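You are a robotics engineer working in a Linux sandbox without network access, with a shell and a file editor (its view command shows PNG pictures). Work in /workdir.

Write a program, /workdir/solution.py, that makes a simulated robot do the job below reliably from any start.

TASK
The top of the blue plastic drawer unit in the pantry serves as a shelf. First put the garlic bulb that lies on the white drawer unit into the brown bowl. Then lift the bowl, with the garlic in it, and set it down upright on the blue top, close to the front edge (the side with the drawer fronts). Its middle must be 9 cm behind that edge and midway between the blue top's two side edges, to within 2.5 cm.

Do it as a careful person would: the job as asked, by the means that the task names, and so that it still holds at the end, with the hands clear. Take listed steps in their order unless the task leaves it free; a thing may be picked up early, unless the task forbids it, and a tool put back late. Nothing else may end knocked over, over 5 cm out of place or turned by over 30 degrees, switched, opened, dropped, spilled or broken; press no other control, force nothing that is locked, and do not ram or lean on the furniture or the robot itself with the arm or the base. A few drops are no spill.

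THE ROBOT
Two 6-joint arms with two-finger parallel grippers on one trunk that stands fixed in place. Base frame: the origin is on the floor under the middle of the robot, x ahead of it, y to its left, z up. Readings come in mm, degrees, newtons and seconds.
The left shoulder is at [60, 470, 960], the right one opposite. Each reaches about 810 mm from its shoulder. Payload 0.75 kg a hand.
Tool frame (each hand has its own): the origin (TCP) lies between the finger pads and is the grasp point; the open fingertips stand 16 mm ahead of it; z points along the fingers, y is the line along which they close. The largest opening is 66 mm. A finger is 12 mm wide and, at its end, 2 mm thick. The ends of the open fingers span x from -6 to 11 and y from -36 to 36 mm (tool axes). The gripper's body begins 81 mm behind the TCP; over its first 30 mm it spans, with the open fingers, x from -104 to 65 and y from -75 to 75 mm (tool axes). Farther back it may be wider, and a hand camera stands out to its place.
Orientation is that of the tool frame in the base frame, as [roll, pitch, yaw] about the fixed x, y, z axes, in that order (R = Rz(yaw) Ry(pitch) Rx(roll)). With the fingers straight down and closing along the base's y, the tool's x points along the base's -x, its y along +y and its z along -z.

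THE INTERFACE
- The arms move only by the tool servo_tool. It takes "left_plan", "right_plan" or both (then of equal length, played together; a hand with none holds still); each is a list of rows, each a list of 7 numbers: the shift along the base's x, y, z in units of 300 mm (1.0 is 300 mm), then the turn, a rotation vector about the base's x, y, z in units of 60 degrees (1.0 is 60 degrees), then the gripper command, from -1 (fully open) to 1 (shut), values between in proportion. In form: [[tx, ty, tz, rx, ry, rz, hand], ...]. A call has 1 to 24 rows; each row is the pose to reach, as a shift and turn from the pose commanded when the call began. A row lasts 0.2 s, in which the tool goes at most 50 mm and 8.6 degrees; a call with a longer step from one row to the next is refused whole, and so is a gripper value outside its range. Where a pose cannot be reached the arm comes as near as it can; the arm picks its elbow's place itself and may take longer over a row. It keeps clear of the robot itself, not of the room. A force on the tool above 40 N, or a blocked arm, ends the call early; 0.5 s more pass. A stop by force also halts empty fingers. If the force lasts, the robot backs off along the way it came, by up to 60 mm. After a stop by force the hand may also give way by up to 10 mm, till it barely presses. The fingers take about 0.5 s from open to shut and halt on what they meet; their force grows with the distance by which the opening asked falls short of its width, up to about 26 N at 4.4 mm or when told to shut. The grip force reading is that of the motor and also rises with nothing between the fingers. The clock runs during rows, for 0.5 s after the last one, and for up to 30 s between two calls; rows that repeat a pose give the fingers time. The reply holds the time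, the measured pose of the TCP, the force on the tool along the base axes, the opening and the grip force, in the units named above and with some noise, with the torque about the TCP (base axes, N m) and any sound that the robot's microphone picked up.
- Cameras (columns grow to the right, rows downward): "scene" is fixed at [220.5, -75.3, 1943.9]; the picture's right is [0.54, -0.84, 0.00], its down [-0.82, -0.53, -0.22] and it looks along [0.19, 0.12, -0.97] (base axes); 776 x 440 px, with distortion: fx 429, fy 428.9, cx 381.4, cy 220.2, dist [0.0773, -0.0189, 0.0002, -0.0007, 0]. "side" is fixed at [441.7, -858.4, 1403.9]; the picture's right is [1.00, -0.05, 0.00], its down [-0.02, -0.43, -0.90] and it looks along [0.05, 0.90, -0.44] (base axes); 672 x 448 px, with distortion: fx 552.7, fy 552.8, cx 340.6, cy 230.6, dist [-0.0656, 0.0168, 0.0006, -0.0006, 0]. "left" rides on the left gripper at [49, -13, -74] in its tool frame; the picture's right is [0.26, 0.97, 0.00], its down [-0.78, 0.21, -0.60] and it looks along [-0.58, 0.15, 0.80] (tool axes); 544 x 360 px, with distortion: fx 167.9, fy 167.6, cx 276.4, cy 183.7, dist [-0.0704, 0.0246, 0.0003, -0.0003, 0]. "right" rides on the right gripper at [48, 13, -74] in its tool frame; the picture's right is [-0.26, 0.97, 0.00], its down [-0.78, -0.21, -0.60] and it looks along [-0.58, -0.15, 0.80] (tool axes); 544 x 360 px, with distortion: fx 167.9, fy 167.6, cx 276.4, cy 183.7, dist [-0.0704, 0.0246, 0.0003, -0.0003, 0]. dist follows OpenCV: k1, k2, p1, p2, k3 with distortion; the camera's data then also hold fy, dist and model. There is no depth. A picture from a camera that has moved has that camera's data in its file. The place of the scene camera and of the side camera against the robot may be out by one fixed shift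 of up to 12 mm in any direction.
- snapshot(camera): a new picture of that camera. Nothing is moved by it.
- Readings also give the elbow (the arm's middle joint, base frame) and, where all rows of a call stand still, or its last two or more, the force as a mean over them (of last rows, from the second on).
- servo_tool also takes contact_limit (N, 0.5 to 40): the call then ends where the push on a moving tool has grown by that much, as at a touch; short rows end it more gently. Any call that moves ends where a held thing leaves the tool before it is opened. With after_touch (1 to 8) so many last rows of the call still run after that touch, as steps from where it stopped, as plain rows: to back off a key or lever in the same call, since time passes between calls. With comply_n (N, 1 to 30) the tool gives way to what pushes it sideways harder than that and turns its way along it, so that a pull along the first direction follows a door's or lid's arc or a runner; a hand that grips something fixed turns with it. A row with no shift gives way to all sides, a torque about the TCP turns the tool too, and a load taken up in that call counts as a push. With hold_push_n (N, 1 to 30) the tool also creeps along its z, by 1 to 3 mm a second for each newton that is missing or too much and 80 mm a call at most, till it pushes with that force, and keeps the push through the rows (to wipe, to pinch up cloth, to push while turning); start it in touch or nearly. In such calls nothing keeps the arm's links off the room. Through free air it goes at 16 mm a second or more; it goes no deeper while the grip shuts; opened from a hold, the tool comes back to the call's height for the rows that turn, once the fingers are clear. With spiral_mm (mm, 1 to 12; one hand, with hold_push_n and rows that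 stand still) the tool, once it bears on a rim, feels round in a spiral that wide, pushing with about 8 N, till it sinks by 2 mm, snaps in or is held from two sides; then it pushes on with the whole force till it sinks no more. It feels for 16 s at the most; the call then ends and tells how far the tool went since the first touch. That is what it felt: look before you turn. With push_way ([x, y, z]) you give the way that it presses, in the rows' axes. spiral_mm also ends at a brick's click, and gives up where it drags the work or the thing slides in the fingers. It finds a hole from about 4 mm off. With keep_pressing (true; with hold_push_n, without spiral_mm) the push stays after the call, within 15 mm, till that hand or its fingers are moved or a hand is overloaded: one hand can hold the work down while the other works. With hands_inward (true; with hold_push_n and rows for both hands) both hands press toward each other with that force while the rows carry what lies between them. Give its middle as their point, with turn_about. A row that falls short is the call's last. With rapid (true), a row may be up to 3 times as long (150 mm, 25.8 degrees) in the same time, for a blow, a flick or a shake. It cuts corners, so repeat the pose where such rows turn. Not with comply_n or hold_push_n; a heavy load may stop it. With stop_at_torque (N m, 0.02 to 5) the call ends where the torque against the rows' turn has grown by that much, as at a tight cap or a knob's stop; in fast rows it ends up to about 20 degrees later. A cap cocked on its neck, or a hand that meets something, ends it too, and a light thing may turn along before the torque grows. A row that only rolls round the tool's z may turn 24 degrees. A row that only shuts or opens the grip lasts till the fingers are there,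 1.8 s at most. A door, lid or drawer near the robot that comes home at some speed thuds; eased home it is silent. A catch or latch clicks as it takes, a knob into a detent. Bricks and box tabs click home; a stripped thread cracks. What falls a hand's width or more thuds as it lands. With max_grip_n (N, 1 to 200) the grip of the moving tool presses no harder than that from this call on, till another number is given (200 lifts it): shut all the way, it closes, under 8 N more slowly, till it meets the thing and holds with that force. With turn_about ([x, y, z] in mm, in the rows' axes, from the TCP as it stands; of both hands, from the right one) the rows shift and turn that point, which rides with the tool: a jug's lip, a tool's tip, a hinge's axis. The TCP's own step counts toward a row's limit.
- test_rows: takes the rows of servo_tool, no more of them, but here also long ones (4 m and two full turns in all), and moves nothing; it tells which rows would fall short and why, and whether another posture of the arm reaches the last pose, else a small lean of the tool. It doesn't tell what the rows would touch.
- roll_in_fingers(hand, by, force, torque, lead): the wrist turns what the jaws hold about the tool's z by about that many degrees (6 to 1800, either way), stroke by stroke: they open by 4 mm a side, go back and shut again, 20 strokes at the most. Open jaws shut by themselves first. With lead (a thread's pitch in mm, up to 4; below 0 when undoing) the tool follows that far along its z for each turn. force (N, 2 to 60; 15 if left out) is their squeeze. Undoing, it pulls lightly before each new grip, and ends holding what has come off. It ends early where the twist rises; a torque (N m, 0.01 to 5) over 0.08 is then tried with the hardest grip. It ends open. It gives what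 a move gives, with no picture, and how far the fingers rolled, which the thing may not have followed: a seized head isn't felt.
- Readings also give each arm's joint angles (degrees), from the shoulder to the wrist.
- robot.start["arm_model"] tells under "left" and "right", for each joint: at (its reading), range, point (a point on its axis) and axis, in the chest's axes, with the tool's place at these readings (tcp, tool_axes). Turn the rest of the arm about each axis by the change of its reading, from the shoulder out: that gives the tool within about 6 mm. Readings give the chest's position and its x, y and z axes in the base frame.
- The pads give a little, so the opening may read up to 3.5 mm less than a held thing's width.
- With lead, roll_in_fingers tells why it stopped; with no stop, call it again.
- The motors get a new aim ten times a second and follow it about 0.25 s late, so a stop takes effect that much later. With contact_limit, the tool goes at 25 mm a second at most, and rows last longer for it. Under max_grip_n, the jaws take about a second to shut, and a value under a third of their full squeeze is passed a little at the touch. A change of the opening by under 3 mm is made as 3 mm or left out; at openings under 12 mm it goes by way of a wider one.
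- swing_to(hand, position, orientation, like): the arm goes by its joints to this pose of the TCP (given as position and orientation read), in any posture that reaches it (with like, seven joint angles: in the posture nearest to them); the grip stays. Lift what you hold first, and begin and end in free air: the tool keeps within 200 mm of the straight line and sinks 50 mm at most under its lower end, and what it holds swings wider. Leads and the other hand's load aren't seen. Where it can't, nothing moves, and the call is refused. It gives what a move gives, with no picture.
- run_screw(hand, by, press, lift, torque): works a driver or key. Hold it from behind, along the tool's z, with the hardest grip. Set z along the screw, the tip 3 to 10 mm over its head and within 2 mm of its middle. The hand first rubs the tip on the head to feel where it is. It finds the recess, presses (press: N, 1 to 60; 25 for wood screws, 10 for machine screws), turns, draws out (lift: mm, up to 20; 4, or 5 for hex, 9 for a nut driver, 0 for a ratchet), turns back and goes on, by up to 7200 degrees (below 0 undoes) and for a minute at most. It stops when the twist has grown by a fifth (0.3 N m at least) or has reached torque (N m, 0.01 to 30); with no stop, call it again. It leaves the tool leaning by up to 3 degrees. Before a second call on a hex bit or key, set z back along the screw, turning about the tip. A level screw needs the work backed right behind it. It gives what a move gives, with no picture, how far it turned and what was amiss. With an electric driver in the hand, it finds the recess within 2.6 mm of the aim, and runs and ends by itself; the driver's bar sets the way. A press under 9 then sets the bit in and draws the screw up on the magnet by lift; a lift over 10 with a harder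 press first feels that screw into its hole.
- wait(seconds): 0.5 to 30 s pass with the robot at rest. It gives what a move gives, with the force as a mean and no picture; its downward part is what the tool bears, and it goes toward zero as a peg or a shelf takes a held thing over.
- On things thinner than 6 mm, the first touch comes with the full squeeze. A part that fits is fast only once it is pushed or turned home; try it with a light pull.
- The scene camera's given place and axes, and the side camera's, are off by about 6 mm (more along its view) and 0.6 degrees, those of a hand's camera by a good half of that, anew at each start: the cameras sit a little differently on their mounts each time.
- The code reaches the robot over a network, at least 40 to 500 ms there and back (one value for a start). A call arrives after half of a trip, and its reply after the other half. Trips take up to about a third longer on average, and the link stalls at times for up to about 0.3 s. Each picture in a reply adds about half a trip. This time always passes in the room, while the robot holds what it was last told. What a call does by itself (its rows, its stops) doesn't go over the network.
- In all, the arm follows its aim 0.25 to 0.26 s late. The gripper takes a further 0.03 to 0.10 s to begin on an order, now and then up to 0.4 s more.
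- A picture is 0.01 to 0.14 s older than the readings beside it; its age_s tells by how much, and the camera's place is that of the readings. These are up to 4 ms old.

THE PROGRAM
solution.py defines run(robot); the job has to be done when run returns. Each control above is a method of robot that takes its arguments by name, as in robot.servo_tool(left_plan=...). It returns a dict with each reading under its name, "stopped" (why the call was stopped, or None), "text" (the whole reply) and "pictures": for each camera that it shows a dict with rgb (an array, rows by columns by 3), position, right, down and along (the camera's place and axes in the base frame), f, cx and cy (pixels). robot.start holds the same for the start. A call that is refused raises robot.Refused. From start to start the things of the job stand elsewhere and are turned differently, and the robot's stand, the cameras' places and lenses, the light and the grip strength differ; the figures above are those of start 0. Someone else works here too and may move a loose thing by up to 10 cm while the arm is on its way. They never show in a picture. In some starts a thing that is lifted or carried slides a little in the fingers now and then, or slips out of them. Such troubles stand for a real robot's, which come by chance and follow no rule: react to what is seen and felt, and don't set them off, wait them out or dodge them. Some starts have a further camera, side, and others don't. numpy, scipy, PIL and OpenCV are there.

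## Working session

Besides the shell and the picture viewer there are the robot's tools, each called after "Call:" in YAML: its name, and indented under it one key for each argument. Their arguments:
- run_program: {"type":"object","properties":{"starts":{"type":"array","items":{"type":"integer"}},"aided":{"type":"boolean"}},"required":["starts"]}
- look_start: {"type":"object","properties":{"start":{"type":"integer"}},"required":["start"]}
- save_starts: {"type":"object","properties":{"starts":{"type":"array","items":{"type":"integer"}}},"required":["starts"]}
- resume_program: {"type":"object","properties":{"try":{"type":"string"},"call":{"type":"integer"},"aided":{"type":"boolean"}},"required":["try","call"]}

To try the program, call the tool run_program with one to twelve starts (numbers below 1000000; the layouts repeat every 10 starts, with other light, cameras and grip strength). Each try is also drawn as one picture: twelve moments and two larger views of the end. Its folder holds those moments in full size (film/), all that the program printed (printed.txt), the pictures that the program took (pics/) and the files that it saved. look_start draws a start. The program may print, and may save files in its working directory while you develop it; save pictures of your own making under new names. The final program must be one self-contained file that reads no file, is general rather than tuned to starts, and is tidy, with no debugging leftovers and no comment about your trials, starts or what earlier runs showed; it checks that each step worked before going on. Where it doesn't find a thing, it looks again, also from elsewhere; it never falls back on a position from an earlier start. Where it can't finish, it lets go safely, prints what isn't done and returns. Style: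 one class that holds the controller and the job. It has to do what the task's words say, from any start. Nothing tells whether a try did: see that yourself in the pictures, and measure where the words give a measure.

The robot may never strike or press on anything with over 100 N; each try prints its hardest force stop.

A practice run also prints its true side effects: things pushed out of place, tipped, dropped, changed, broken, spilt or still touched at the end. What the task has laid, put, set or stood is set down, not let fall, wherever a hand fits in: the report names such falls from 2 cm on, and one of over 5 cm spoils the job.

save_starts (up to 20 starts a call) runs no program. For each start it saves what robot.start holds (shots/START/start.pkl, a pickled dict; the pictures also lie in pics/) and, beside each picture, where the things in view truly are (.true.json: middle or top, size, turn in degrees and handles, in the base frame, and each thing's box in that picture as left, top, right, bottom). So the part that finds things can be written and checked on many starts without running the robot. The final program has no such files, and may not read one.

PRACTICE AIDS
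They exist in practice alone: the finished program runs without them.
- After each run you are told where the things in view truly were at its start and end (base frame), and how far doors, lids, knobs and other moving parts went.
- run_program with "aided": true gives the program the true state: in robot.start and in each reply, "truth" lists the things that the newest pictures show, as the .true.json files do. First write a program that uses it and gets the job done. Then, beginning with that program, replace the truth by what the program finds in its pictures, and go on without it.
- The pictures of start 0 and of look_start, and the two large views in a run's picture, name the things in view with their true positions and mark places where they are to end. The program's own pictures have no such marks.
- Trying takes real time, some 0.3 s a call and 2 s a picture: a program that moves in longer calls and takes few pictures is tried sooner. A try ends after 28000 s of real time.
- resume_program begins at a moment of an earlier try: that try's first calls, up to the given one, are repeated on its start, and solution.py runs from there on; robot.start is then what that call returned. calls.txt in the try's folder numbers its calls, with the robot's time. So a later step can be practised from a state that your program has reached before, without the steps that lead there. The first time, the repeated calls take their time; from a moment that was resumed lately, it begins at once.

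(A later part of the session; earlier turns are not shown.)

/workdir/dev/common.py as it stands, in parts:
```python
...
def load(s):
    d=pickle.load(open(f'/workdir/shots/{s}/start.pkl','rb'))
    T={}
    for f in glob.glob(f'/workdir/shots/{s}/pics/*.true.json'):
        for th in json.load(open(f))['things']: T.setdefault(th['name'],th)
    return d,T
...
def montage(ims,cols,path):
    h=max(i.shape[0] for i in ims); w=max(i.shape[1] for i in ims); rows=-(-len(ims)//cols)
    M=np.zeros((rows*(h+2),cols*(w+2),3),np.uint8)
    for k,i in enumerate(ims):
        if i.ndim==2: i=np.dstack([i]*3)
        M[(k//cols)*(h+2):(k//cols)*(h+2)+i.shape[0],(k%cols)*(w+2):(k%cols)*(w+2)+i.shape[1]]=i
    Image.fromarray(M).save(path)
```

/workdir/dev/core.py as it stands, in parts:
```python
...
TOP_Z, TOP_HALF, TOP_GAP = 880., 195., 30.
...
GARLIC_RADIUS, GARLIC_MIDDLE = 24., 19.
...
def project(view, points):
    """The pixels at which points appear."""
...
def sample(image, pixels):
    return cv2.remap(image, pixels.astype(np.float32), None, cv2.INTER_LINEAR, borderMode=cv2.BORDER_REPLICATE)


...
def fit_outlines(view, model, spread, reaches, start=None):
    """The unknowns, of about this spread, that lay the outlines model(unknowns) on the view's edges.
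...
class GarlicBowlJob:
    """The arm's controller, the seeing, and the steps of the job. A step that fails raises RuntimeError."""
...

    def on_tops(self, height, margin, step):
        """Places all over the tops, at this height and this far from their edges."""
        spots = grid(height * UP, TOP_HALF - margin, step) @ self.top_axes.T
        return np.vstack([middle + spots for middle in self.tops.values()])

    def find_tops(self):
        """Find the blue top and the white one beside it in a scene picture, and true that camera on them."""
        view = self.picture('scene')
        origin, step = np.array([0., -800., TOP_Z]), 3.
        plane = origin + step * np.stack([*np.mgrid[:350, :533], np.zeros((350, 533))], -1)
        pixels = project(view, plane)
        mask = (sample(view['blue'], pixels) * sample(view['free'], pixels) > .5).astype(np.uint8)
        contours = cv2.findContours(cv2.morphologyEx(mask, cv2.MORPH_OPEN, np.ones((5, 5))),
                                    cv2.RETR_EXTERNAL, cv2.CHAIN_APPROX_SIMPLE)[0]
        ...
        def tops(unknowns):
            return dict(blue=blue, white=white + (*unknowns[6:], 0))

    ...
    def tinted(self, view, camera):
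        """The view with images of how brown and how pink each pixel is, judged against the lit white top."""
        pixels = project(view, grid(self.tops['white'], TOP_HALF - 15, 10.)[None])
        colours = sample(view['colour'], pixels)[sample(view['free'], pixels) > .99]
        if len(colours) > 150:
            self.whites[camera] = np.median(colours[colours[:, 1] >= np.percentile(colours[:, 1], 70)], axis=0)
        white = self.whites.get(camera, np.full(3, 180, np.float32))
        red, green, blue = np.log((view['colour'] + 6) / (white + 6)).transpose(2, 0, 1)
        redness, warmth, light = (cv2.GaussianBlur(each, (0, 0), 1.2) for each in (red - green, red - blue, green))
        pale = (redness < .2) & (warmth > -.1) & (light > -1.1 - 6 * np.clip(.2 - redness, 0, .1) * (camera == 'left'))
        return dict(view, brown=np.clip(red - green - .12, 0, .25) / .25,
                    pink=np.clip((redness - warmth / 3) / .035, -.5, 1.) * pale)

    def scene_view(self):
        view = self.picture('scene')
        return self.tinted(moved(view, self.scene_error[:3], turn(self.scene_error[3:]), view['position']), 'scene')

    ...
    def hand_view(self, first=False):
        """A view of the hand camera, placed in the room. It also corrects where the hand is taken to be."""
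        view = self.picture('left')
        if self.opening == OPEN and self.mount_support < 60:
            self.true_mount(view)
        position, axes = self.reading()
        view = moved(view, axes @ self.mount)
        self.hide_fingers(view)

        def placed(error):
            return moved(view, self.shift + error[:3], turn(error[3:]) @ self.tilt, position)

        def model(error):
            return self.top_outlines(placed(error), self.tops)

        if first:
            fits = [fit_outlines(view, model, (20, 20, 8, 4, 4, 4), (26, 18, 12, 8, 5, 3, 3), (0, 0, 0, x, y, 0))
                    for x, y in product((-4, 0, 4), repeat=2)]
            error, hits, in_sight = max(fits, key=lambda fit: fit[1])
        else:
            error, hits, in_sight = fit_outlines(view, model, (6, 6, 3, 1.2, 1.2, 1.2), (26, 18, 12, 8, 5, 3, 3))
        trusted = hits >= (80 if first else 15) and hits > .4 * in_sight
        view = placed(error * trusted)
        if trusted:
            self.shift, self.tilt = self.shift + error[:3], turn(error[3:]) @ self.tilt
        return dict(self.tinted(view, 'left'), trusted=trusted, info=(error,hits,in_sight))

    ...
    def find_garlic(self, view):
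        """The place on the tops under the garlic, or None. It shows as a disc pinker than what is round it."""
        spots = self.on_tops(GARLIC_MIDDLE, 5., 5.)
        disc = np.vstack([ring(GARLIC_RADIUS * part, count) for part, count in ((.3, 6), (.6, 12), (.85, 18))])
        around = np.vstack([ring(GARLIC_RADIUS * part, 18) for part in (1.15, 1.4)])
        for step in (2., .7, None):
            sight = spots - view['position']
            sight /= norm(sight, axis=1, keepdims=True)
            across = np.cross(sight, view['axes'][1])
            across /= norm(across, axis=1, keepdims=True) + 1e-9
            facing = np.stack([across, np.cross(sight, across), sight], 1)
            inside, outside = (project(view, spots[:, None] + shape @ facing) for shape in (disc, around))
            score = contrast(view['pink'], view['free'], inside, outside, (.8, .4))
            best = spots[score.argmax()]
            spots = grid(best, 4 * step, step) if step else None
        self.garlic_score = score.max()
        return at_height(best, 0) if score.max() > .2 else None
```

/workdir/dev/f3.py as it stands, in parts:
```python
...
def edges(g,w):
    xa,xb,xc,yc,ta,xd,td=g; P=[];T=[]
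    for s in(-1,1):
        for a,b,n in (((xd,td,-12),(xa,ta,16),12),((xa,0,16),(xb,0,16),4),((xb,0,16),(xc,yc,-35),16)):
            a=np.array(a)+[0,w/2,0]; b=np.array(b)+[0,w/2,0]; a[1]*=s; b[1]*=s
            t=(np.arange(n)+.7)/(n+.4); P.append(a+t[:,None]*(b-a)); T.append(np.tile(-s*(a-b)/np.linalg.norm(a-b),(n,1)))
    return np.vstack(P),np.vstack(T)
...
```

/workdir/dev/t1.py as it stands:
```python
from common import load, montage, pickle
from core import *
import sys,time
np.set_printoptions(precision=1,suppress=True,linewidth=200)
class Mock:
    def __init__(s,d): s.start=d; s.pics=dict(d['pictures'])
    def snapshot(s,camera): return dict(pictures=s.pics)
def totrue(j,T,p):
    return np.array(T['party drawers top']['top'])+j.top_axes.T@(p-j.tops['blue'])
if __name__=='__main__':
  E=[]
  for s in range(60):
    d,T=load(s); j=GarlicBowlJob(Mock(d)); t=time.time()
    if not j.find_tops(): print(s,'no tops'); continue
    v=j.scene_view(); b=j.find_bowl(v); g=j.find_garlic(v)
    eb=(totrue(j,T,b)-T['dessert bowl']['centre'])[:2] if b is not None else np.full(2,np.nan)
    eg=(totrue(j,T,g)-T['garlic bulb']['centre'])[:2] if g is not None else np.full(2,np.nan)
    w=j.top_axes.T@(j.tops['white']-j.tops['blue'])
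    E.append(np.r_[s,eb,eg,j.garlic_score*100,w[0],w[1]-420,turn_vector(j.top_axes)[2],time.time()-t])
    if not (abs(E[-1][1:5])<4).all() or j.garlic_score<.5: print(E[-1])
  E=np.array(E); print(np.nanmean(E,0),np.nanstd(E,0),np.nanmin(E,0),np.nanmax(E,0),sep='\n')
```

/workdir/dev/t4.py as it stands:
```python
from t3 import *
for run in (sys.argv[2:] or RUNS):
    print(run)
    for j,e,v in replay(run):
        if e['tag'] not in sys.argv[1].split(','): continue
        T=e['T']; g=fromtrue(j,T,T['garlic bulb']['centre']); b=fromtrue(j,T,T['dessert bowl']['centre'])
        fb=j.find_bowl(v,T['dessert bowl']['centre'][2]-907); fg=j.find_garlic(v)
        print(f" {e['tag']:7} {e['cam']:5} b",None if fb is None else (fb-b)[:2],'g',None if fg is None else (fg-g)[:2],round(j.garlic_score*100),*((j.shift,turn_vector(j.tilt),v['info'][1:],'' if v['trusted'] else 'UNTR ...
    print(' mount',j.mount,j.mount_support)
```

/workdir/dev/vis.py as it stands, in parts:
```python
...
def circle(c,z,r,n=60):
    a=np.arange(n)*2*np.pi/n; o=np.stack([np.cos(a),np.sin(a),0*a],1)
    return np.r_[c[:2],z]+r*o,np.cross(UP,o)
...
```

View /tmp/m_a.png

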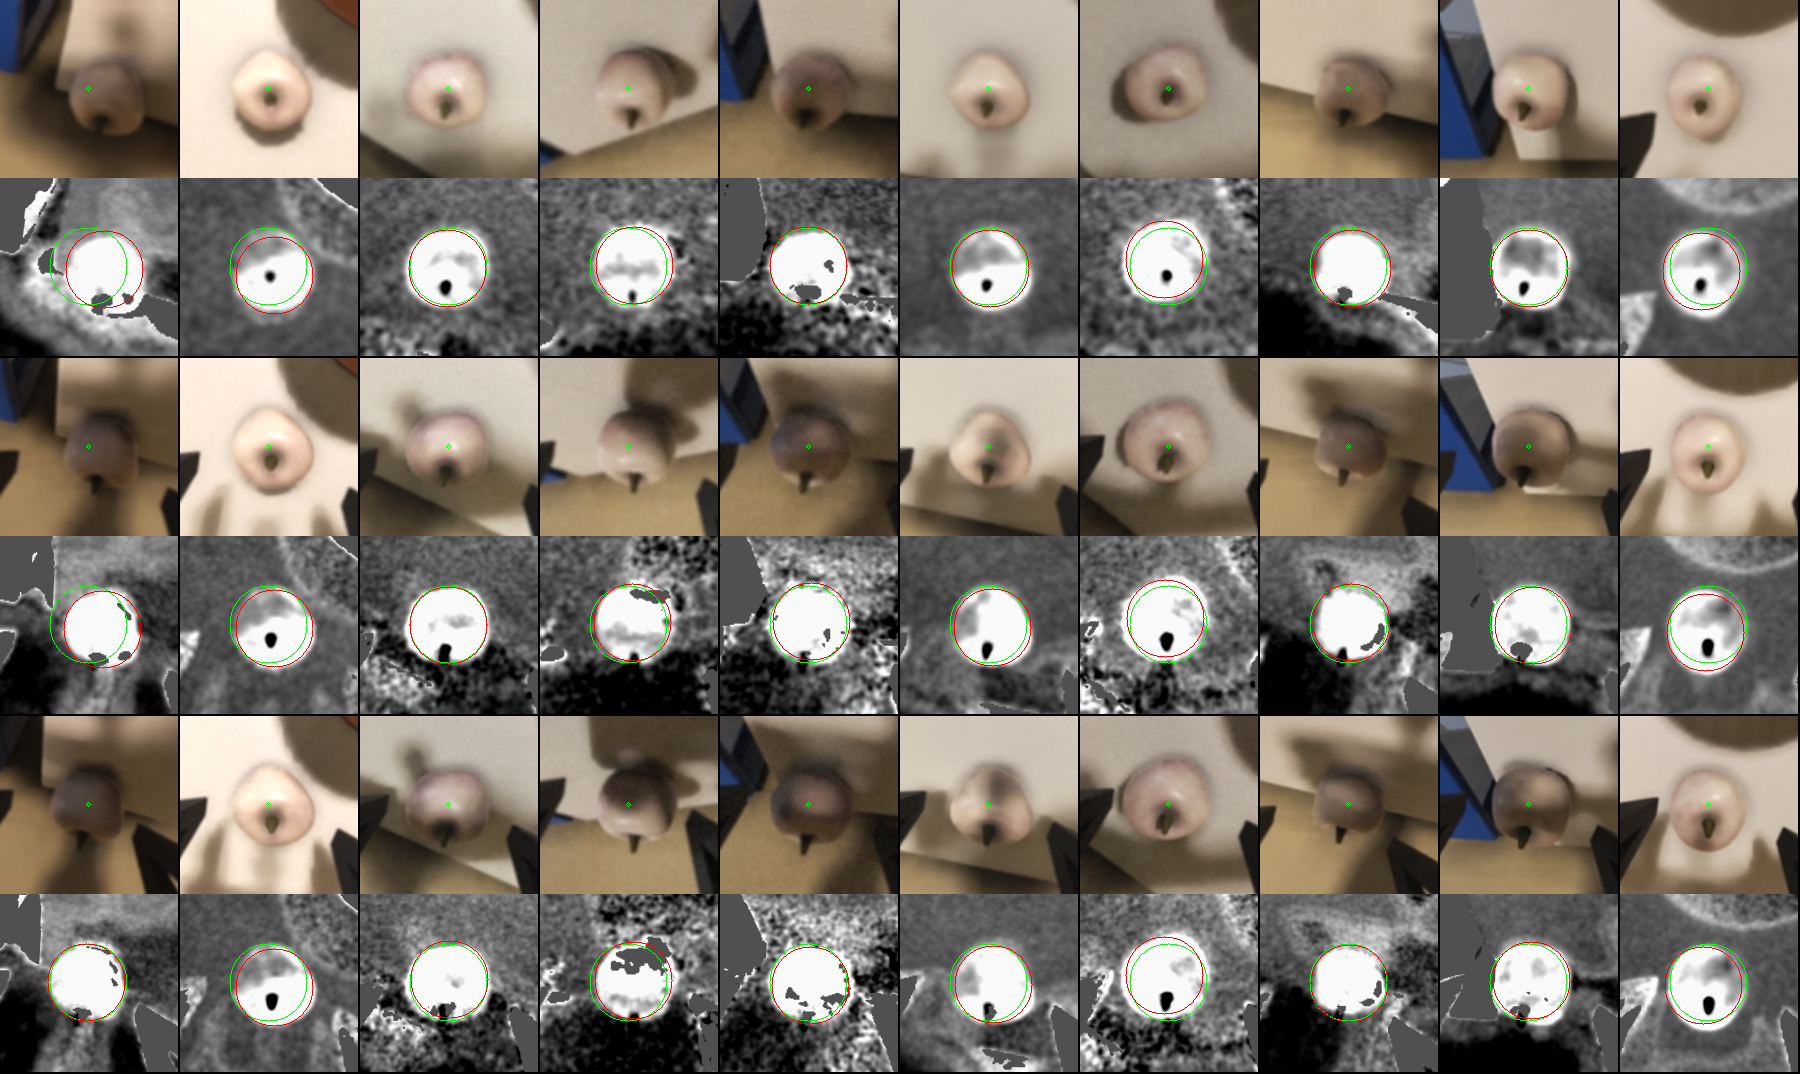

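```bash
cd /workdir/dev; python - <<'E'
s=open('core.py').read()
s=s.replace("np.clip((redness - warmth / 3) / .035, -.5, 1.) * pale","np.clip((redness - warmth / 3) / np.clip(.016 - .07 * light, .012, .045), -.5, 1.) * pale")
a=s.index("        if first:\n"); b=s.index("        trusted = hits")
s=s[:a]+'''        if first:
            spread, starts = (20, 20, 8, 4, 4, 4), [(0, 0, 0, x, y, 0) for x, y in product((0, -4, 4), repeat=2)]
        else:
            spread, starts = (6, 6, 3, 1.2, 1.2, 1.2), [(x, y, 0, 0, 0, 0) for x, y in product((0, -8, 8), repeat=2)]
        fits = [fit_outlines(view, model, spread, (26, 18, 12, 8, 5, 3, 3)[0 if first else 2:], start) for start in starts]
        error, hits, in_sight = max(fits, key=lambda fit: fit[1] - np.sum((fit[0] / spread) ** 2))
'''+s[b:]
open('core.py','w').write(s)
E
python t1.py | tail -12; time python t4.py g_far,g_near,b_over,b_over2,b_out,r_far,r_near,r_over,r_out,end | cut -c1-120
```

```text
[42.  -0.4  0.7  1.8  4.3 69.5 -0.2  0.3  0.   0.2]
[44.   1.3  0.6  4.2  3.9 71.9 -0.1  0.9  0.   0.2]
[47.   0.6  1.4  5.2  3.7 76.7 -0.2  1.   0.   0.2]
[48.  -1.6 -5.3 -0.6 -2.3 84.3 -1.9 -4.3  0.   0.2]
[55.   2.1  1.8  5.4 -1.  84.5  0.6  1.  -0.5  0.2]
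[56.   0.2  2.  -0.5  4.2 63.4 -0.5  0.9 -0.6  0.2]
[57.   0.8  2.1  7.1  5.1 60.4 -0.2  1.1  0.   0.2]
[59.   1.6  2.3  5.6 -0.2 61.5  0.3  1.5  0.   0.2]
[29.5  0.5  0.9 -1.9  0.1 73.9 -0.2  0.6 -0.   0.2]
[17.3  0.8  1.1 25.8  8.3  9.7  0.8  0.9  0.3  0. ]
[   0.    -3.6   -5.3 -199.4  -60.8   55.3   -4.7   -4.3   -0.6    0.2]
[59.   2.1  2.3  7.1  5.6 97.4  0.6  1.7  0.6  0.2]
005_start8
 g_far   left  b None g [ 3.6 13.9] 54 [ 6.3 -0.2  1.9] [ 0.6 -1.3  2.4] (47, 67) 
 g_far   scene b [1.9 1.5] g [-4.7 -2.1] 38
 g_near  left  b None g [-1.7 -0.1] 82 [  4.6 -10.1   3. ] [-0.2 -1.3  2. ] (53, 68) 
 b_over  left  b [-1.   2.7] g [198.6 277.7] 26 [ 3.3 -1.1  3.5] [-0.3 -1.2  1.3] (65, 63) 
 b_over  scene b [1.  0.8] g [280.3 276.9] 23
 b_over2 left  b None g [119.  -24.4] 50 [ 2.7 -0.8  3.1] [-0.5 -1.2  1.1] (46, 48) 
 b_out   left  b [-2.1  2.4] g [2.7 2.2] 90 [ 2.7 -0.2  3.6] [-0.3 -1.4  1.5] (103, 103) 
 b_out   scene b [1.2 0.5] g [-2.4  2.9] 45
 r_far   left  b [-0.4 -0.4] g [4.6 0.6] 83 [ 5.2 -1.5  3.7] [-0.3 -1.   1.3] (85, 84) 
 r_far   scene b [0.4 0.8] g [-1.7  5.6] 91
 r_near  left  b [-0.7  0.2] g [5.3 0.5] 82 [ 4.8 -1.5  3.7] [-0.4 -1.   1.1] (75, 73) 
 r_over  left  b None g [ 32. -22.] 51 [ 2.5 -3.1  4.2] [-1.3 -0.9  1.4] (24, 40) 
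 r_over  scene b [1.2 0.6] g [-7.3 -5. ] 88
 r_over  side  b [1.2 0.6] g [-7.3 -6. ] 88
 r_out   left  b [-0.5  1.4] g [ 3.6 -0.7] 81 [ 3.3 -2.   5.4] [-1.2 -0.8  1.4] (82, 86) 
 end     scene b [1.5 0.1] g [-4.7 -4. ] 89
 mount [-2.9  3.9  3.4] 64
005_start2
 g_far   left  b [2. 1.] g [2.8 3.4] 79 [ 9.4 -8.6  2.5] [ 0.6 -0.2  0.5] (62, 67) 
 g_far   scene b [-0.6  0.8] g None 18
 g_near  left  b None g [1.1 3.3] 80 [ 8.7 -8.1  2.9] [ 0.5 -0.1  0.3] (45, 45) 
 b_over  left  b [-1.3  2.7] g None 20 [ 7.1 -7.7  2.7] [ 0.4 -0.4  0.3] (71, 71) 
 b_over  scene b [1.1 0.5] g [ 8.5 -2.3] 25
 b_over2 left  b [-1.6  2.9] g [115.1 -33. ] 50 [ 6.6 -7.5  2.4] [ 0.3 -0.3  0.1] (47, 45) 
 b_out   left  b [-0.8  2.6] g [0.8 1. ] 93 [ 7.3 -7.2  2.8] [ 0.4 -0.4  0.3] (105, 108) 
 b_out   scene b [1.1 0.3] g [-4.2  4. ] 82
 r_far   left  b [0.3 0.4] g [ 5.7 -1. ] 90 [ 9.  -6.7  2.5] [ 0.3  0.3 -0. ] (64, 68) 
 r_far   scene b [0.7 1.1] g [-3.6  4. ] 93
 r_near  left  b [0.1 0.4] g [7.8 1. ] 88 [ 8.6 -7.5  2.6] [ 0.3  0.3 -0.1] (58, 56) 
 r_over  left  b None g [136.3 -69.3] 59 [ 8.3 -9.1  1.6] [-0.1 -0.1  0.2] (41, 56) 
 r_over  scene b [0.4 0.5] g [-6.7 -7. ] 96
 r_over  side  b [0.4 0.5] g [-6.7 -7. ] 96
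 r_out   left  b [-0.7  1.2] g [4.3 1. ] 89 [ 9.2 -6.8  3.7] [-0.  -0.1  0.3] (99, 100) 
 end     scene b [ 0.  -0.1] g [-3.4 -2.4] 100
 mount [ 4.6  2.9 -2.8] 64
006_start20
 g_far   left  b None g [ 0.3 -1. ] 77 [ 5.2 -4.   1.9] [-0.1 -0.   2.4] (58, 56) 
 g_far   scene b [0.7 0.3] g [-196.  -36.] 21
 g_near  left  b None g [-0.7 -0.3] 89 [ 5.2 -4.6  1.5] [-0.1 -0.1  2.3] (24, 25) 
 b_over  left  b [-1.   1.9] g None 20 [ 4.2 -3.5  0.9] [0.5 0.2 2.2] (28, 33) 
 b_over  scene b [0.4 0.4] g None 20
 b_over2 left  b [-1.  2.] g [120.3 -19.7] 48 [ 4.1 -4.1  0.7] [0.5 0.2 2.1] (22, 24) 
 b_out   left  b [-1.7  1.2] g [ 2. -1.] 97 [ 3.7 -4.   1.5] [0.6 0.2 2.3] (50, 55) 
 b_out   scene b [-0.1  0.9] g [-0.7  4.7] 63
 r_far   left  b [-1.8  1.4] g [ 4.4 -9.6] 77 [ 2.8 -3.3  0.3] [-0.6  0.4  2. ] (126, 122) 
 r_far   scene b [-0.1  1.5] g [-0.7  4.7] 82
 r_near  left  b [-1.8  3.3] g [ 15. -16.] 70 [ 2.6 -1.2  0.5] [-0.7  0.4  1.5] (94, 107) 
 r_over  left  b None g [  70.3 -174.6] 66 [ 2.5 -1.8 -0.2] [-0.8  0.4  1.6] (12, 31) UNTRUSTED
 r_over  scene b [ 0.9 -1.2] g [ 1. -2.] 93
 r_out   left  b [-2.   2.1] g [ -1.7 -11. ] 93 [ 1.8 -1.6  0.6] [-1.   0.5  2.1] (44, 48) 
 end     scene b [ 0.8 -0.1] g [-1.7 -0.3] 99
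 mount [-2.5  4.2  3.8] 64
006_start21
 g_far   left  b None g [0.7 3.1] 74 [-17.6  12.   -0.1] [ 4.1 -2.2 -3.7] (71, 91) 
 g_far   scene b [0.2 1.1] g [ 0.  -0.5] 72
 g_near  left  b None g [-2.7  5.8] 90 [-19.   11.8  -0.4] [ 4.1 -2.3 -4.1] (37, 56) 
 b_over  left  b [-3.7  4.8] g [240.8 -62.5] 24 [-15.    9.5   1.7] [ 2.6 -4.  -4.5] (35, 53) 
 b_over  scene b [0.9 0.1] g None 20
 b_over2 left  b [-2.8 -0.2] g [146.3 -51.5] 32 [-14.    2.8   4.8] [ 2.9 -3.2 -3.9] (52, 61) 
 b_out   left  b [0.1 0.8] g [ 2.7 -1.5] 96 [-10.8   3.6   5.2] [ 2.9 -2.9 -3.4] (96, 108) 
 b_out   scene b [ 0.5 -0. ] g [0.3 1.5] 74
 r_far   left  b [-1.2  2.5] g [  4.7 -11.9] 88 [-10.7   8.3   6.6] [ 3.4 -2.4 -4.6] (128, 149) 
 r_far   scene b [0.1 0.6] g [-1.7  2.2] 98
 r_near  left  b [ 2.2 -0.2] g [  6.  -11.9] 81 [-11.    7.8   7. ] [ 3.3 -2.3 -4.9] (105, 131) 
 r_over  left  b None g [  66.  -203.1] 67 [-9.2  5.4  6.3] [ 2.9 -3.3 -4.4] (20, 40) 
 r_over  scene b [-0.6  0.2] g [-8.3 -6.4] 75
 r_out   left  b [ 1.4 -4. ] g [ -4. -13.] 88 [-10.3   4.2   5.8] [ 2.9 -3.9 -3.8] (54, 54) 
 end     scene b [0.3 0.1] g [-4.  -2.7] 93
 mount [ 7.  -1.7 -3.2] 49
006_start23
 g_far   left  b None g [0.7 1.4] 81 [  8.4 -12.4  -1. ] [0.8 0.3 2.6] (58, 63) 
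 g_far   scene b [0.4 0.3] g [-4.3  1.3] 67
 g_near  left  b None g [-5.9  2. ] 83 [  6.1 -11.3  -0.3] [0.6 0.5 2.3] (40, 50) 
 b_over  left  b None g [ 80.9 178.7] 31 [ 8.  -8.1  0.5] [1.1 0.4 2.4] (52, 49) 
 b_over  scene b [1.6 0.4] g [ -88.4 -101. ] 25
 b_over2 left  b None g [128.9 -16.8] 63 [ 7.3 -8.   0.5] [1.2 0.3 2. ] (41, 40) 
 b_out   left  b [-2.7  2.8] g [-0.2  2.3] 98 [ 9.3 -8.   0.5] [1.2 0.4 2.5] (83, 78) 
 b_out   scene b [1.1 0. ] g [-3.6  2.7] 78
 r_far   left  b [-2.4  0.8] g [  1.5 -17.6] 80 [  8.4 -12.8  -0.7] [1.1 0.8 2.5] (120, 128) 
 r_far   scene b [0.8 1.1] g [-3.6  2.7] 98
 r_near  left  b [-3.7  0. ] g [ 11.6 -16.5] 67 [  7. -14.  -1.] [1.1 0.7 2.4] (103, 118) 
 r_over  left  b None g [  71.7 -155.7] 65 [  6.7 -12.1  -1.3] [1.2 0.2 2.4] (9, 22) UNTRUSTED
 r_over  scene b [ 0.6 -0.5] g [-7.4 -1.9] 99
 r_out   left  b [-4.6 -1. ] g [-4.6 -9.8] 85 [  7.7 -11.1  -1.4] [ 1.3 -0.   2.7] (29, 29) 
 end     scene b [0.8 0.3] g [-4.6 -1.5] 95
 mount [-6.3 -4.4  2.9] 62
006_start24
 g_far   left  b None g [0.8 1.4] 86 [  3.4 -12.2   2.5] [ 0.3 -0.9  0.1] (60, 59) 
 g_far   scene b [0.9 1. ] g [-9.2  2. ] 60
 g_near  left  b None g [0.8 2.7] 88 [  2.8 -11.9   2.4] [ 0.2 -0.9 -0.1] (37, 36) 
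 b_over  left  b [-1.5  2.1] g None 20 [  2.5 -10.4   2.1] [ 0.1 -1.1 -0.1] (56, 57) 
 b_over  scene b [0.9 0.5] g [271.1 -98. ] 26
 b_over2 left  b None g [113.1 -26.6] 40 [  2.1 -10.4   1.8] [ 0.  -1.  -0.2] (37, 35) 
 b_out   left  b [-1.4  2.2] g [1.8 0.7] 95 [  2.7 -10.4   1.9] [ 0.1 -1.1 -0.1] (83, 85) 
 b_out   scene b [0.7 0.6] g [1.1 3.7] 34
 r_far   left  b [-0.6  2.9] g [ 4.1 -9. ] 86 [ 2.5 -9.5  2.4] [-0.4 -0.9 -0.4] (115, 110) 
 r_far   scene b [0.9 1.4] g [3.5 4.7] 97
 r_near  left  b [-0.7  3.9] g [ 3.5 -5.6] 84 [ 2.6 -8.3  2.9] [-0.5 -0.7 -0.6] (102, 99) 
 r_over  left  b None g [  78.  -155.4] 79 [  2.1 -10.9   3. ] [-0.5 -0.6 -0.6] (14, 26) UNTRUSTED
 r_over  scene b [ 1.3 -0.5] g [ 5.6 -5.4] 56
 r_out   left  b [-1.5  1.1] g [ -1.7 -10. ] 91 [  1.2 -11.5   2.8] [-0.3 -0.7 -0.5] (40, 42) 
 end     scene b [0.8 0.6] g [ 2.7 -2. ] 99
 mount [-1.6  5.3 -4.7] 61
006_start25
 g_far   left  b [-3.6 -2.1] g [ 2.  -6.3] 64 [-29.   27.5   1.2] [-0.6  2.1  0.2] (55, 57) 
 g_far   scene b [ 0.6 -0.6] g [-5.  -3.7] 63
 g_near  left  b None g [-1.  -5.7] 60 [-28.9  27.8   1.4] [-0.7  2.   0.4] (31, 30) 
 b_over  left  b [-3.8 -1. ] g [-60.3 -64.3] 20 [-27.5  30.1   0.4] [-0.7  1.8  0.3] (42, 42) 
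 b_over  scene b [ 0.2 -1.2] g [-40.4 -46.3] 27
 b_over2 left  b None g [149.7 -19.4] 43 [-27.6  30.9   0.5] [-0.8  1.9  0.4] (21, 20) 
 b_out   left  b [-2.4 -0.4] g [-1.8 -1.7] 97 [-26.3  30.4   0.5] [-0.7  1.9  0.3] (60, 57) 
 b_out   scene b [ 0.2 -1. ] g [1.  2.7] 67
 r_far   left  b [-2.8  0.9] g [  4.  -10.7] 67 [-26.4  29.   -1. ] [-0.7  2.   0.4] (128, 122) 
 r_far   scene b [ 0.5 -0.3] g [1.7 2.7] 79
 r_near  left  b [-3.2  0.5] g [ 97.3 -46.3] 71 [-26.8  29.4  -0.9] [-0.6  2.   0.5] (110, 110) 
 r_over  left  b None g [  65.3 -122.3] 61 [-23.2  32.7  -0.8] [0.2 1.8 0.6] (15, 27) 
 r_over  scene b [3.4 0.2] g [ 5.7 -2.7] 78
 r_out   left  b [-0.8 -1.4] g [  0.6 -10. ] 92 [-23.5  32.4  -0.9] [0.2 1.8 0.3] (44, 43) 
 end     scene b [ 1.1 -0.8] g [ 1.7 -0.7] 98
 mount [-2.9 -1.2  2.9] 63
006_start26
 g_far   left  b None g [-0.6 -5.7] 75 [ 6.9 -8.6  5.6] [-2.4 -4.7  0. ] (61, 71) 
 g_far   scene b [0.2 0.9] g [-0.6  3.7] 52
 g_near  left  b None g [-2.9 -7. ] 78 [  7.6 -11.    7.9] [-2.6 -4.7 -0.3] (54, 70) 
 b_over  left  b [2. 3.] g [129.  258.9] 23 [ 5.5 -3.5  5.6] [-2.5 -3.6  0.4] (62, 60) 
 b_over  scene b [ 0.2 -0. ] g [-70.3   4. ] 25
 b_over2 left  b None g [157.4  -9. ] 31 [ 5.3 -2.2  5.6] [-2.5 -3.6  0.5] (41, 40) 
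 b_out   left  b [-1.8  3.2] g [-1.   1.6] 91 [ 1.7 -2.9  5.8] [-2.7 -4.   0.8] (88, 86) 
 b_out   scene b [0.2 0.4] g [-1.6  6.7] 74
 r_far   left  b [-0.3  2.1] g [ 4.4 -7.4] 72 [-1.7 -4.4  7.6] [-3.1 -4.2  0.6] (159, 162) 
 r_far   scene b [0.  1.6] g [0.4 6. ] 86
 r_near  left  b [2.3 1.5] g [  9.4 -12.4] 76 [-2.1 -3.6  7.4] [-3.1 -4.1  0.6] (140, 147) 
 r_over  left  b None g [ 117.  -178.3] 82 [-10.2  -6.2   7.6] [-3.5 -3.6  0.6] (20, 45) 
 r_over  scene b [-0.   1.6] g [0.6 1.3] 95
 r_out   left  b [ 1.2 -3.2] g [  0.3 -11.4] 89 [ -8.9 -12.1   8. ] [-4.5 -2.3  0.6] (60, 57) 
 end     scene b [0.5 0.5] g [-1.   1.3] 96
 mount [ 4.3 -2.8 -4.3] 64
006_start27
 g_far   left  b None g [1.1 0.2] 80 [-1.2 10.8  2.9] [-2.6  0.3  4. ] (65, 69) 
 g_far   scene b [-0.2  0.7] g [ 4.1 -1. ] 89
 g_near  left  b None g [-2.   3.2] 80 [-0.8 13.2  3.8] [-2.9  0.4  4.1] (53, 60) 
 b_over  left  b [-1.5  4.6] g [-18.9 -97.7] 30 [-0.2 12.4  3.2] [-2.7  0.9  3.9] (54, 50) 
 b_over  scene b [0.5 0.2] g [ 0.5 24.9] 38
 b_over2 left  b None g [131.2 -16.7] 36 [ 0.1 13.1  3.4] [-2.6  0.9  4. ] (33, 31) 
 b_out   left  b [-1.7  3.2] g [4.5 1.6] 94 [-0.3 10.6  2.5] [-2.5  0.6  3.9] (78, 80) 
 b_out   scene b [0.2 0.5] g [-0.7  4.5] 59
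 r_far   left  b [-1.3  2.5] g [ 5.1 -4.7] 77 [-1.6  7.4  2.6] [-3.2  0.8  4. ] (148, 145) 
 r_far   scene b [-0.   1.8] g [-0.7  3.2] 94
 r_near  left  b [-1.6  2.2] g [118.1 -68.7] 67 [-1.6  7.7  2.2] [-3.   0.7  4.4] (131, 132) 
 r_over  left  b None g [  90.  -159.5] 70 [ 1.  12.3  1.5] [-2.5  1.4  4.4] (16, 36) 
 r_over  scene b [1.4 0.8] g [ 1. -2.] 92
 r_out   left  b [-0.1  0.7] g [-1.6 -6.3] 88 [0.1 9.  1.2] [-2.6  2.1  3.6] (53, 49) 
 end     scene b [1.1 0.4] g [ 0.4 -0.7] 97
 mount [-0.2 -2.9  1.2] 64
006_start29
 g_far   left  b [ 4.5 -2.9] g [ 5.  -4.5] 66 [-10.2   9.5   1.1] [1.9 2.7 2.7] (56, 71) 
 g_far   scene b [0.3 0.9] g [ 1.3 -5.5] 62
 g_near  left  b None g [ 5.7 -1.2] 70 [-9.7 11.5 -0.8] [2.1 2.1 2.6] (48, 47) 
 b_over  left  b [-1.8  1.2] g None 19 [-5.6 13.7 -1.5] [2.5 1.5 1.9] (87, 91) 
 b_over  scene b [0.4 0.2] g [ 3.7 19.2] 29
 b_over2 left  b [-1.3  1.3] g [116.  -30.5] 46 [-5.1 13.6 -0.9] [2.3 1.7 1.7] (64, 86) 
 b_out   left  b [-0.7  2. ] g [ 3.3 -2.9] 95 [-4.2 14.1 -0.8] [2.4 1.7 1.9] (122, 140) 
 b_out   scene b [ 0.7 -0.1] g [-0.   3.5] 92
 r_far   left  b [0.6 1.9] g [ 4.1 -9.9] 80 [-2.1 11.7 -2. ] [2.2 2.  1.4] (119, 139) 
 r_far   scene b [0.3 1. ] g [-0.3  2.1] 100
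 r_near  left  b [-0.7  1.6] g [  2.  -17.2] 75 [-3.1 11.2 -2.2] [2.2 1.8 1.4] (103, 129) 
 r_over  left  b None g [  4.  -35.3] 81 [-1.6 10.9 -3.3] [2.7 1.  1.8] (23, 33) 
 r_over  scene b [ 1.7 -1.5] g [-1.  -2.7] 99
 r_out   left  b [ 1.3 -1.7] g [ -2.3 -11. ] 84 [-1.2 11.3 -2.9] [2.7 0.9 2. ] (50, 49) 
 end     scene b [1.3 0.6] g [-2.3 -0.3] 100
 mount [ 3.7 -4.6 -1.6] 63
real	0m45.383s
user	0m44.996s
sys	0m1.498s
```

```bash
cd /workdir/dev; cat > t7.py <<'E'
from t1 import *
ims=[]; res=[]
for s in range(60):
    d,T=load(s); j=GarlicBowlJob(Mock(d)); j.find_tops(); v=j.scene_view()
    g=j.find_garlic(v); s1=j.garlic_score; tg=j.tops['blue']+j.top_axes@(np.array(T['garlic bulb']['centre'])-T['party drawers top']['top'])
    u=project(v,tg); v2=dict(v,free=v['free'].copy()); cv2.circle(v2['free'],tuple(map(int,u)),12,0,-1); g2=j.find_garlic(v2); res.append((j.garlic_score,s1,s,v,g2,j))
res.sort(key=lambda r:-r[0]); print([(round(r[0],2),round(r[1],2),r[2]) for r in res[:12]], min(r[1] for r in res))
for sc,s1,s,v,g2,j in res[:6]:
    c=j.tops['white']; P=c+np.stack([*np.mgrid[220:-220:-1.5,220:-400:-1.5],np.zeros((294,414))],-1); px=project(v,P)
    im=(255*(sample(v['colour'],px)/255)**.7).astype(np.uint8); q=(g2-c)/1.5; cv2.circle(im,(int(147-q[1]),int(147-q[0])),22,(255,0,0),1)
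    ims+=[im,np.clip(80+170*sample(v['pink'],px),0,255).astype(np.uint8)]
montage(ims,4,'/tmp/m_a.png')
E
python t7.py
```

```text
[(np.float32(0.59), np.float32(0.59), 19), (np.float32(0.5), np.float32(0.63), 39), (np.float32(0.39), np.float32(0.81), 27), (np.float32(0.37), np.float32(0.64), 9), (np.float32(0.37), np.float32(0.75), 0), (np.float32(0.34), np.float32(0.85), 14), (np.float32(0.34), np.float32(0.88), 41), (np.float32(0.33), np.float32(0.57), 49), (np.float32(0.33), np.float32(0.85), 55), (np.float32(0.31), np.float32(0.57), 13), (np.float32(0.31), np.float32(0.74), 5), (np.float32(0.31), np.float32(0.8), 58)] 0.5529014
```

View /tmp/m_a.png

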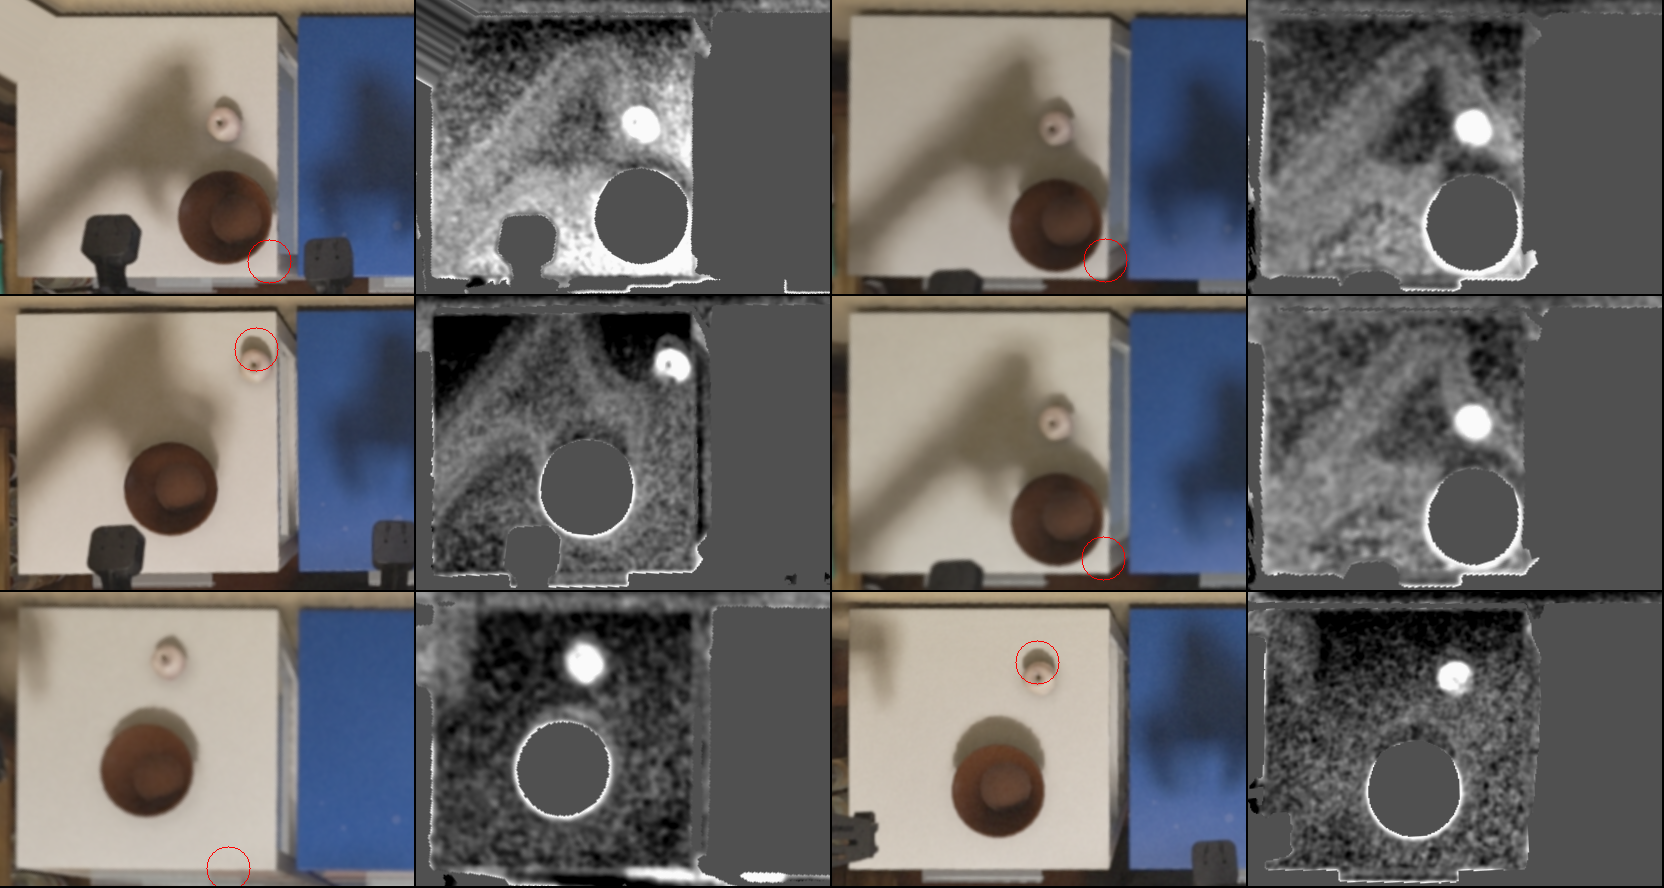

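```bash
cd /workdir/dev; python - <<'E'
s=open('core.py').read()
s=s.replace("np.clip((redness - warmth / 3) / np.clip(.016 - .07 * light, .012, .045), -.5, 1.) * pale","np.clip((redness - warmth / 3) / np.clip(.028 - .04 * light, .025, .045), 0, 1) * pale")
a=s.index("    def on_tops"); b=s.index("    def find_tops")
s=s[:a]+'''    def on_tops(self, height, margin, step):
        """Places all over the two tops and the gap between them, at this height and this far from the edges."""
        blue, white = self.tops['blue'], self.tops['white']
        depth, width = TOP_HALF - margin, TOP_HALF - margin + norm(white - blue) / 2
        x, y = np.mgrid[-depth:depth:step, -width:width:step].reshape(2, -1)
        return (blue + white) / 2 + np.stack([x, y, np.full_like(x, height)], 1) @ self.top_axes.T

'''+s[b:]
s=s.replace("self.on_tops(GARLIC_MIDDLE, 5., 5.)","self.on_tops(GARLIC_MIDDLE, 15., 5.)")
open('core.py','w').write(s)
E
sed -i 's/tuple(map(int,u)),12,/tuple(map(int,u)),15,/' t7.py; python t7.py | sed 's/np.float32//g'; python t1.py | tail -4; python t4.py g_far,g_near,b_out,end | awk '/g_far   left|g_near|b_out   scene|end/' | cut -c1-58 | paste - - - - | sed 's/  */ /g'
```

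```text
[((0.39), (0.47), 19), ((0.37), (0.63), 39), ((0.29), (0.63), 16), ((0.28), (0.57), 49), ((0.28), (0.74), 5), ((0.27), (0.74), 47), ((0.27), (0.78), 51), ((0.26), (0.65), 9), ((0.25), (0.63), 34), ((0.25), (0.86), 11), ((0.24), (0.65), 38), ((0.24), (0.72), 6)] 0.4658206
[29.5  0.5  1.   1.6  0.8 70.2 -0.2  0.6 -0.   0.2]
[17.3  0.8  1.1  2.1  2.5  7.8  0.8  0.9  0.3  0. ]
[ 0.  -3.6 -5.4 -2.4 -3.7 46.6 -4.7 -4.3 -0.6  0.1]
[59.   2.1  2.3  7.2  6.7 85.6  0.6  1.7  0.6  0.2]
 g_far left b None g [ 1. 11.2] 56 [ 6.3 -0.2 1.9] [ 	 g_near left b None g [-1.9 -0.3] 78 [ 4.6 -10.1 3. ]	 b_out scene b [1.3 0.5] g [-1.9 3.3] 44	 end scene b [1.5 0.1] g [-4.6 -4. ] 88
 g_far left b [2. 1.] g [2.7 4. ] 71 [ 9.4 -8.6 2.5] [	 g_near left b None g [1.3 4. ] 73 [ 8.7 -8.1 2.9] [ 0.	 b_out scene b [1. 0.3] g [-4.4 3.6] 80	 end scene b [ 0.1 -0.1] g [-3.4 -2.4] 97
 g_far left b None g [ 0.7 -1. ] 78 [ 5.2 -4. 1.9] [-	 g_near left b None g [-1. -1.] 84 [ 5.2 -4.6 1.5] [-0.	 b_out scene b [-0.1 0.9] g [-0.3 5.3] 63	 end scene b [ 0.7 -0.1] g [-2. -0.3] 99
 g_far left b None g [0. 4.3] 74 [-17.6 12. -0.1] [	 g_near left b None g [-3.4 6.4] 72 [-19. 11.8 -0.4]	 b_out scene b [ 0.5 -0. ] g [0.3 1.3] 74	 end scene b [0.3 0. ] g [-4. -2.7] 92
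 g_far left b None g [0.2 1.7] 79 [ 8.4 -12.4 -1. ] [	 g_near left b None g [-1.2 3. ] 76 [ 6.1 -11.3 -0.3]	 b_out scene b [1.1 0. ] g [-3.8 2.3] 78	 end scene b [0.7 0.2] g [-5.1 -1.5] 95
 g_far left b None g [2.7 3.4] 73 [ 3.4 -12.2 2.5] [	 g_near left b None g [1.3 2.7] 79 [ 2.8 -11.9 2.4] [	 b_out scene b [0.7 0.6] g [0.3 3.6] 34	 end scene b [0.8 0.6] g [ 2. -2.] 98
 g_far left b [-3.5 -2.1] g [-0.3 -5.7] 69 [-29. 27.5	 g_near left b None g [-1.3 -5.7] 69 [-28.9 27.8 1.4]	 b_out scene b [ 0.3 -1. ] g [0.7 2. ] 67	 end scene b [ 1.1 -0.8] g [ 1.3 -0. ] 99
 g_far left b None g [-0.3 -5. ] 75 [ 6.9 -8.6 5.6] [-	 g_near left b None g [-9. -6.] 69 [ 7.6 -11. 7.9] [	 b_out scene b [0.4 0.4] g [-2. 6.3] 74	 end scene b [0.5 0.4] g [-1.3 1.3] 94
 g_far left b None g [0.3 0.7] 69 [-1.2 10.8 2.9] [-2.	 g_near left b None g [-1.3 3.3] 76 [-0.8 13.2 3.8] [-	 b_out scene b [0.2 0.5] g [-1.3 4.7] 59	 end scene b [1.1 0.3] g [-0.2 -0.7] 95
 g_far left b [ 4.5 -3. ] g [ 5. -3.7] 62 [-10.2 9.5	 g_near left b None g [ 5.7 -1. ] 68 [-9.7 11.5 -0.8] [2	 b_out scene b [ 0.7 -0.1] g [-0. 3.3] 92	 end scene b [1.3 0.6] g [-2.3 -0.3] 99
```

```bash
cd /workdir/dev; python - <<'E'
s=open('core.py').read()
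a=s.index("        pale = (redness"); b=s.index("    def scene_view")
s=s[:a]+'''        pale = (redness < .2) & (warmth > -.1) & (light > (-1.7 if camera == 'left' else -1.1))
        pinkness = redness - warmth / 3
        bare = (pale & (light > -.5) & (warmth < .25) & (abs(pinkness) < .03)).astype(np.float32)
        pinkness -= cv2.blur(pinkness * bare, (71, 71)) / (cv2.blur(bare, (71, 71)) + .05)
        return dict(view, brown=np.clip(red - green - .12, 0, .25) / .25,
                    pink=np.clip(pinkness / np.clip(.024 - .04 * light, .02, .045), 0, 1) * pale)

'''+s[b:]
open('core.py','w').write(s)
E
python t7.py | sed 's/np.float32//g'; python t1.py | tail -4; python t4.py g_far,g_near,b_out,end | awk '/g_far   left|g_near|b_out   scene|end/' | sed 's/.* g \[/[/' | cut -c1-15 | paste - - - - 
```

```text
[((0.29), (0.68), 16), ((0.26), (0.73), 5), ((0.26), (0.7), 9), ((0.26), (0.7), 39), ((0.25), (0.72), 47), ((0.24), (0.78), 51), ((0.24), (0.61), 49), ((0.24), (0.61), 56), ((0.24), (0.64), 34), ((0.23), (0.75), 30), ((0.23), (0.72), 13), ((0.23), (0.71), 26)] 0.59529394
[29.5  0.5  1.   1.4  0.8 71.9 -0.2  0.6 -0.   0.2]
[17.3  0.8  1.1  2.   2.5  6.1  0.8  0.9  0.3  0. ]
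[ 0.  -3.6 -5.4 -2.4 -4.3 59.5 -4.7 -4.3 -0.6  0.2]
[59.   2.1  2.3  7.2  6.7 84.8  0.6  1.7  0.6  0.2]
[ 0.3 11.2] 59 	[-0.6 -1. ] 84 	[-1.9  3.3] 43	[-4.6 -4. ] 87
[2.7 3.3] 74 [ 	[1.3 4.7] 73 [ 	[-4.3  3.6] 80	[-3.4 -2.4] 97
[-0.  -1.7] 84 	[-1. -1.] 86 [ 	[-0.3  5.3] 63	[-2.  -0.3] 99
[-0.7  4.4] 78 	[-3.7  8. ] 69 	[0.3 1.3] 75	[-4.  -2.7] 93
[0.2 1.7] 81 [ 	[-0.8  3. ] 80 	[-3.8  2.3] 77	[-5.1 -1.5] 95
[2.7 3.4] 74 [ 	[0.7 3.4] 78 [ 	[0.3 3.6] 33	[ 2. -2.] 97
[-0.7 -5.7] 79 	[-2.  -5.7] 82 	[0.7 2. ] 67	[ 1.3 -0. ] 99
[-0.3 -5.7] 82 	[-0.3 -8. ] 73 	[-2.   6.3] 73	[-1.3  1.3] 93
[-0.4  0.7] 65 	[-3.3  2.7] 79 	[-1.3  4.7] 59	[-0.2 -0.7] 95
[ 5.  -3.7] 66 	[ 5. -1.] 69 [-	[-0.   3.3] 92	[-2.3 -0.3] 99
```

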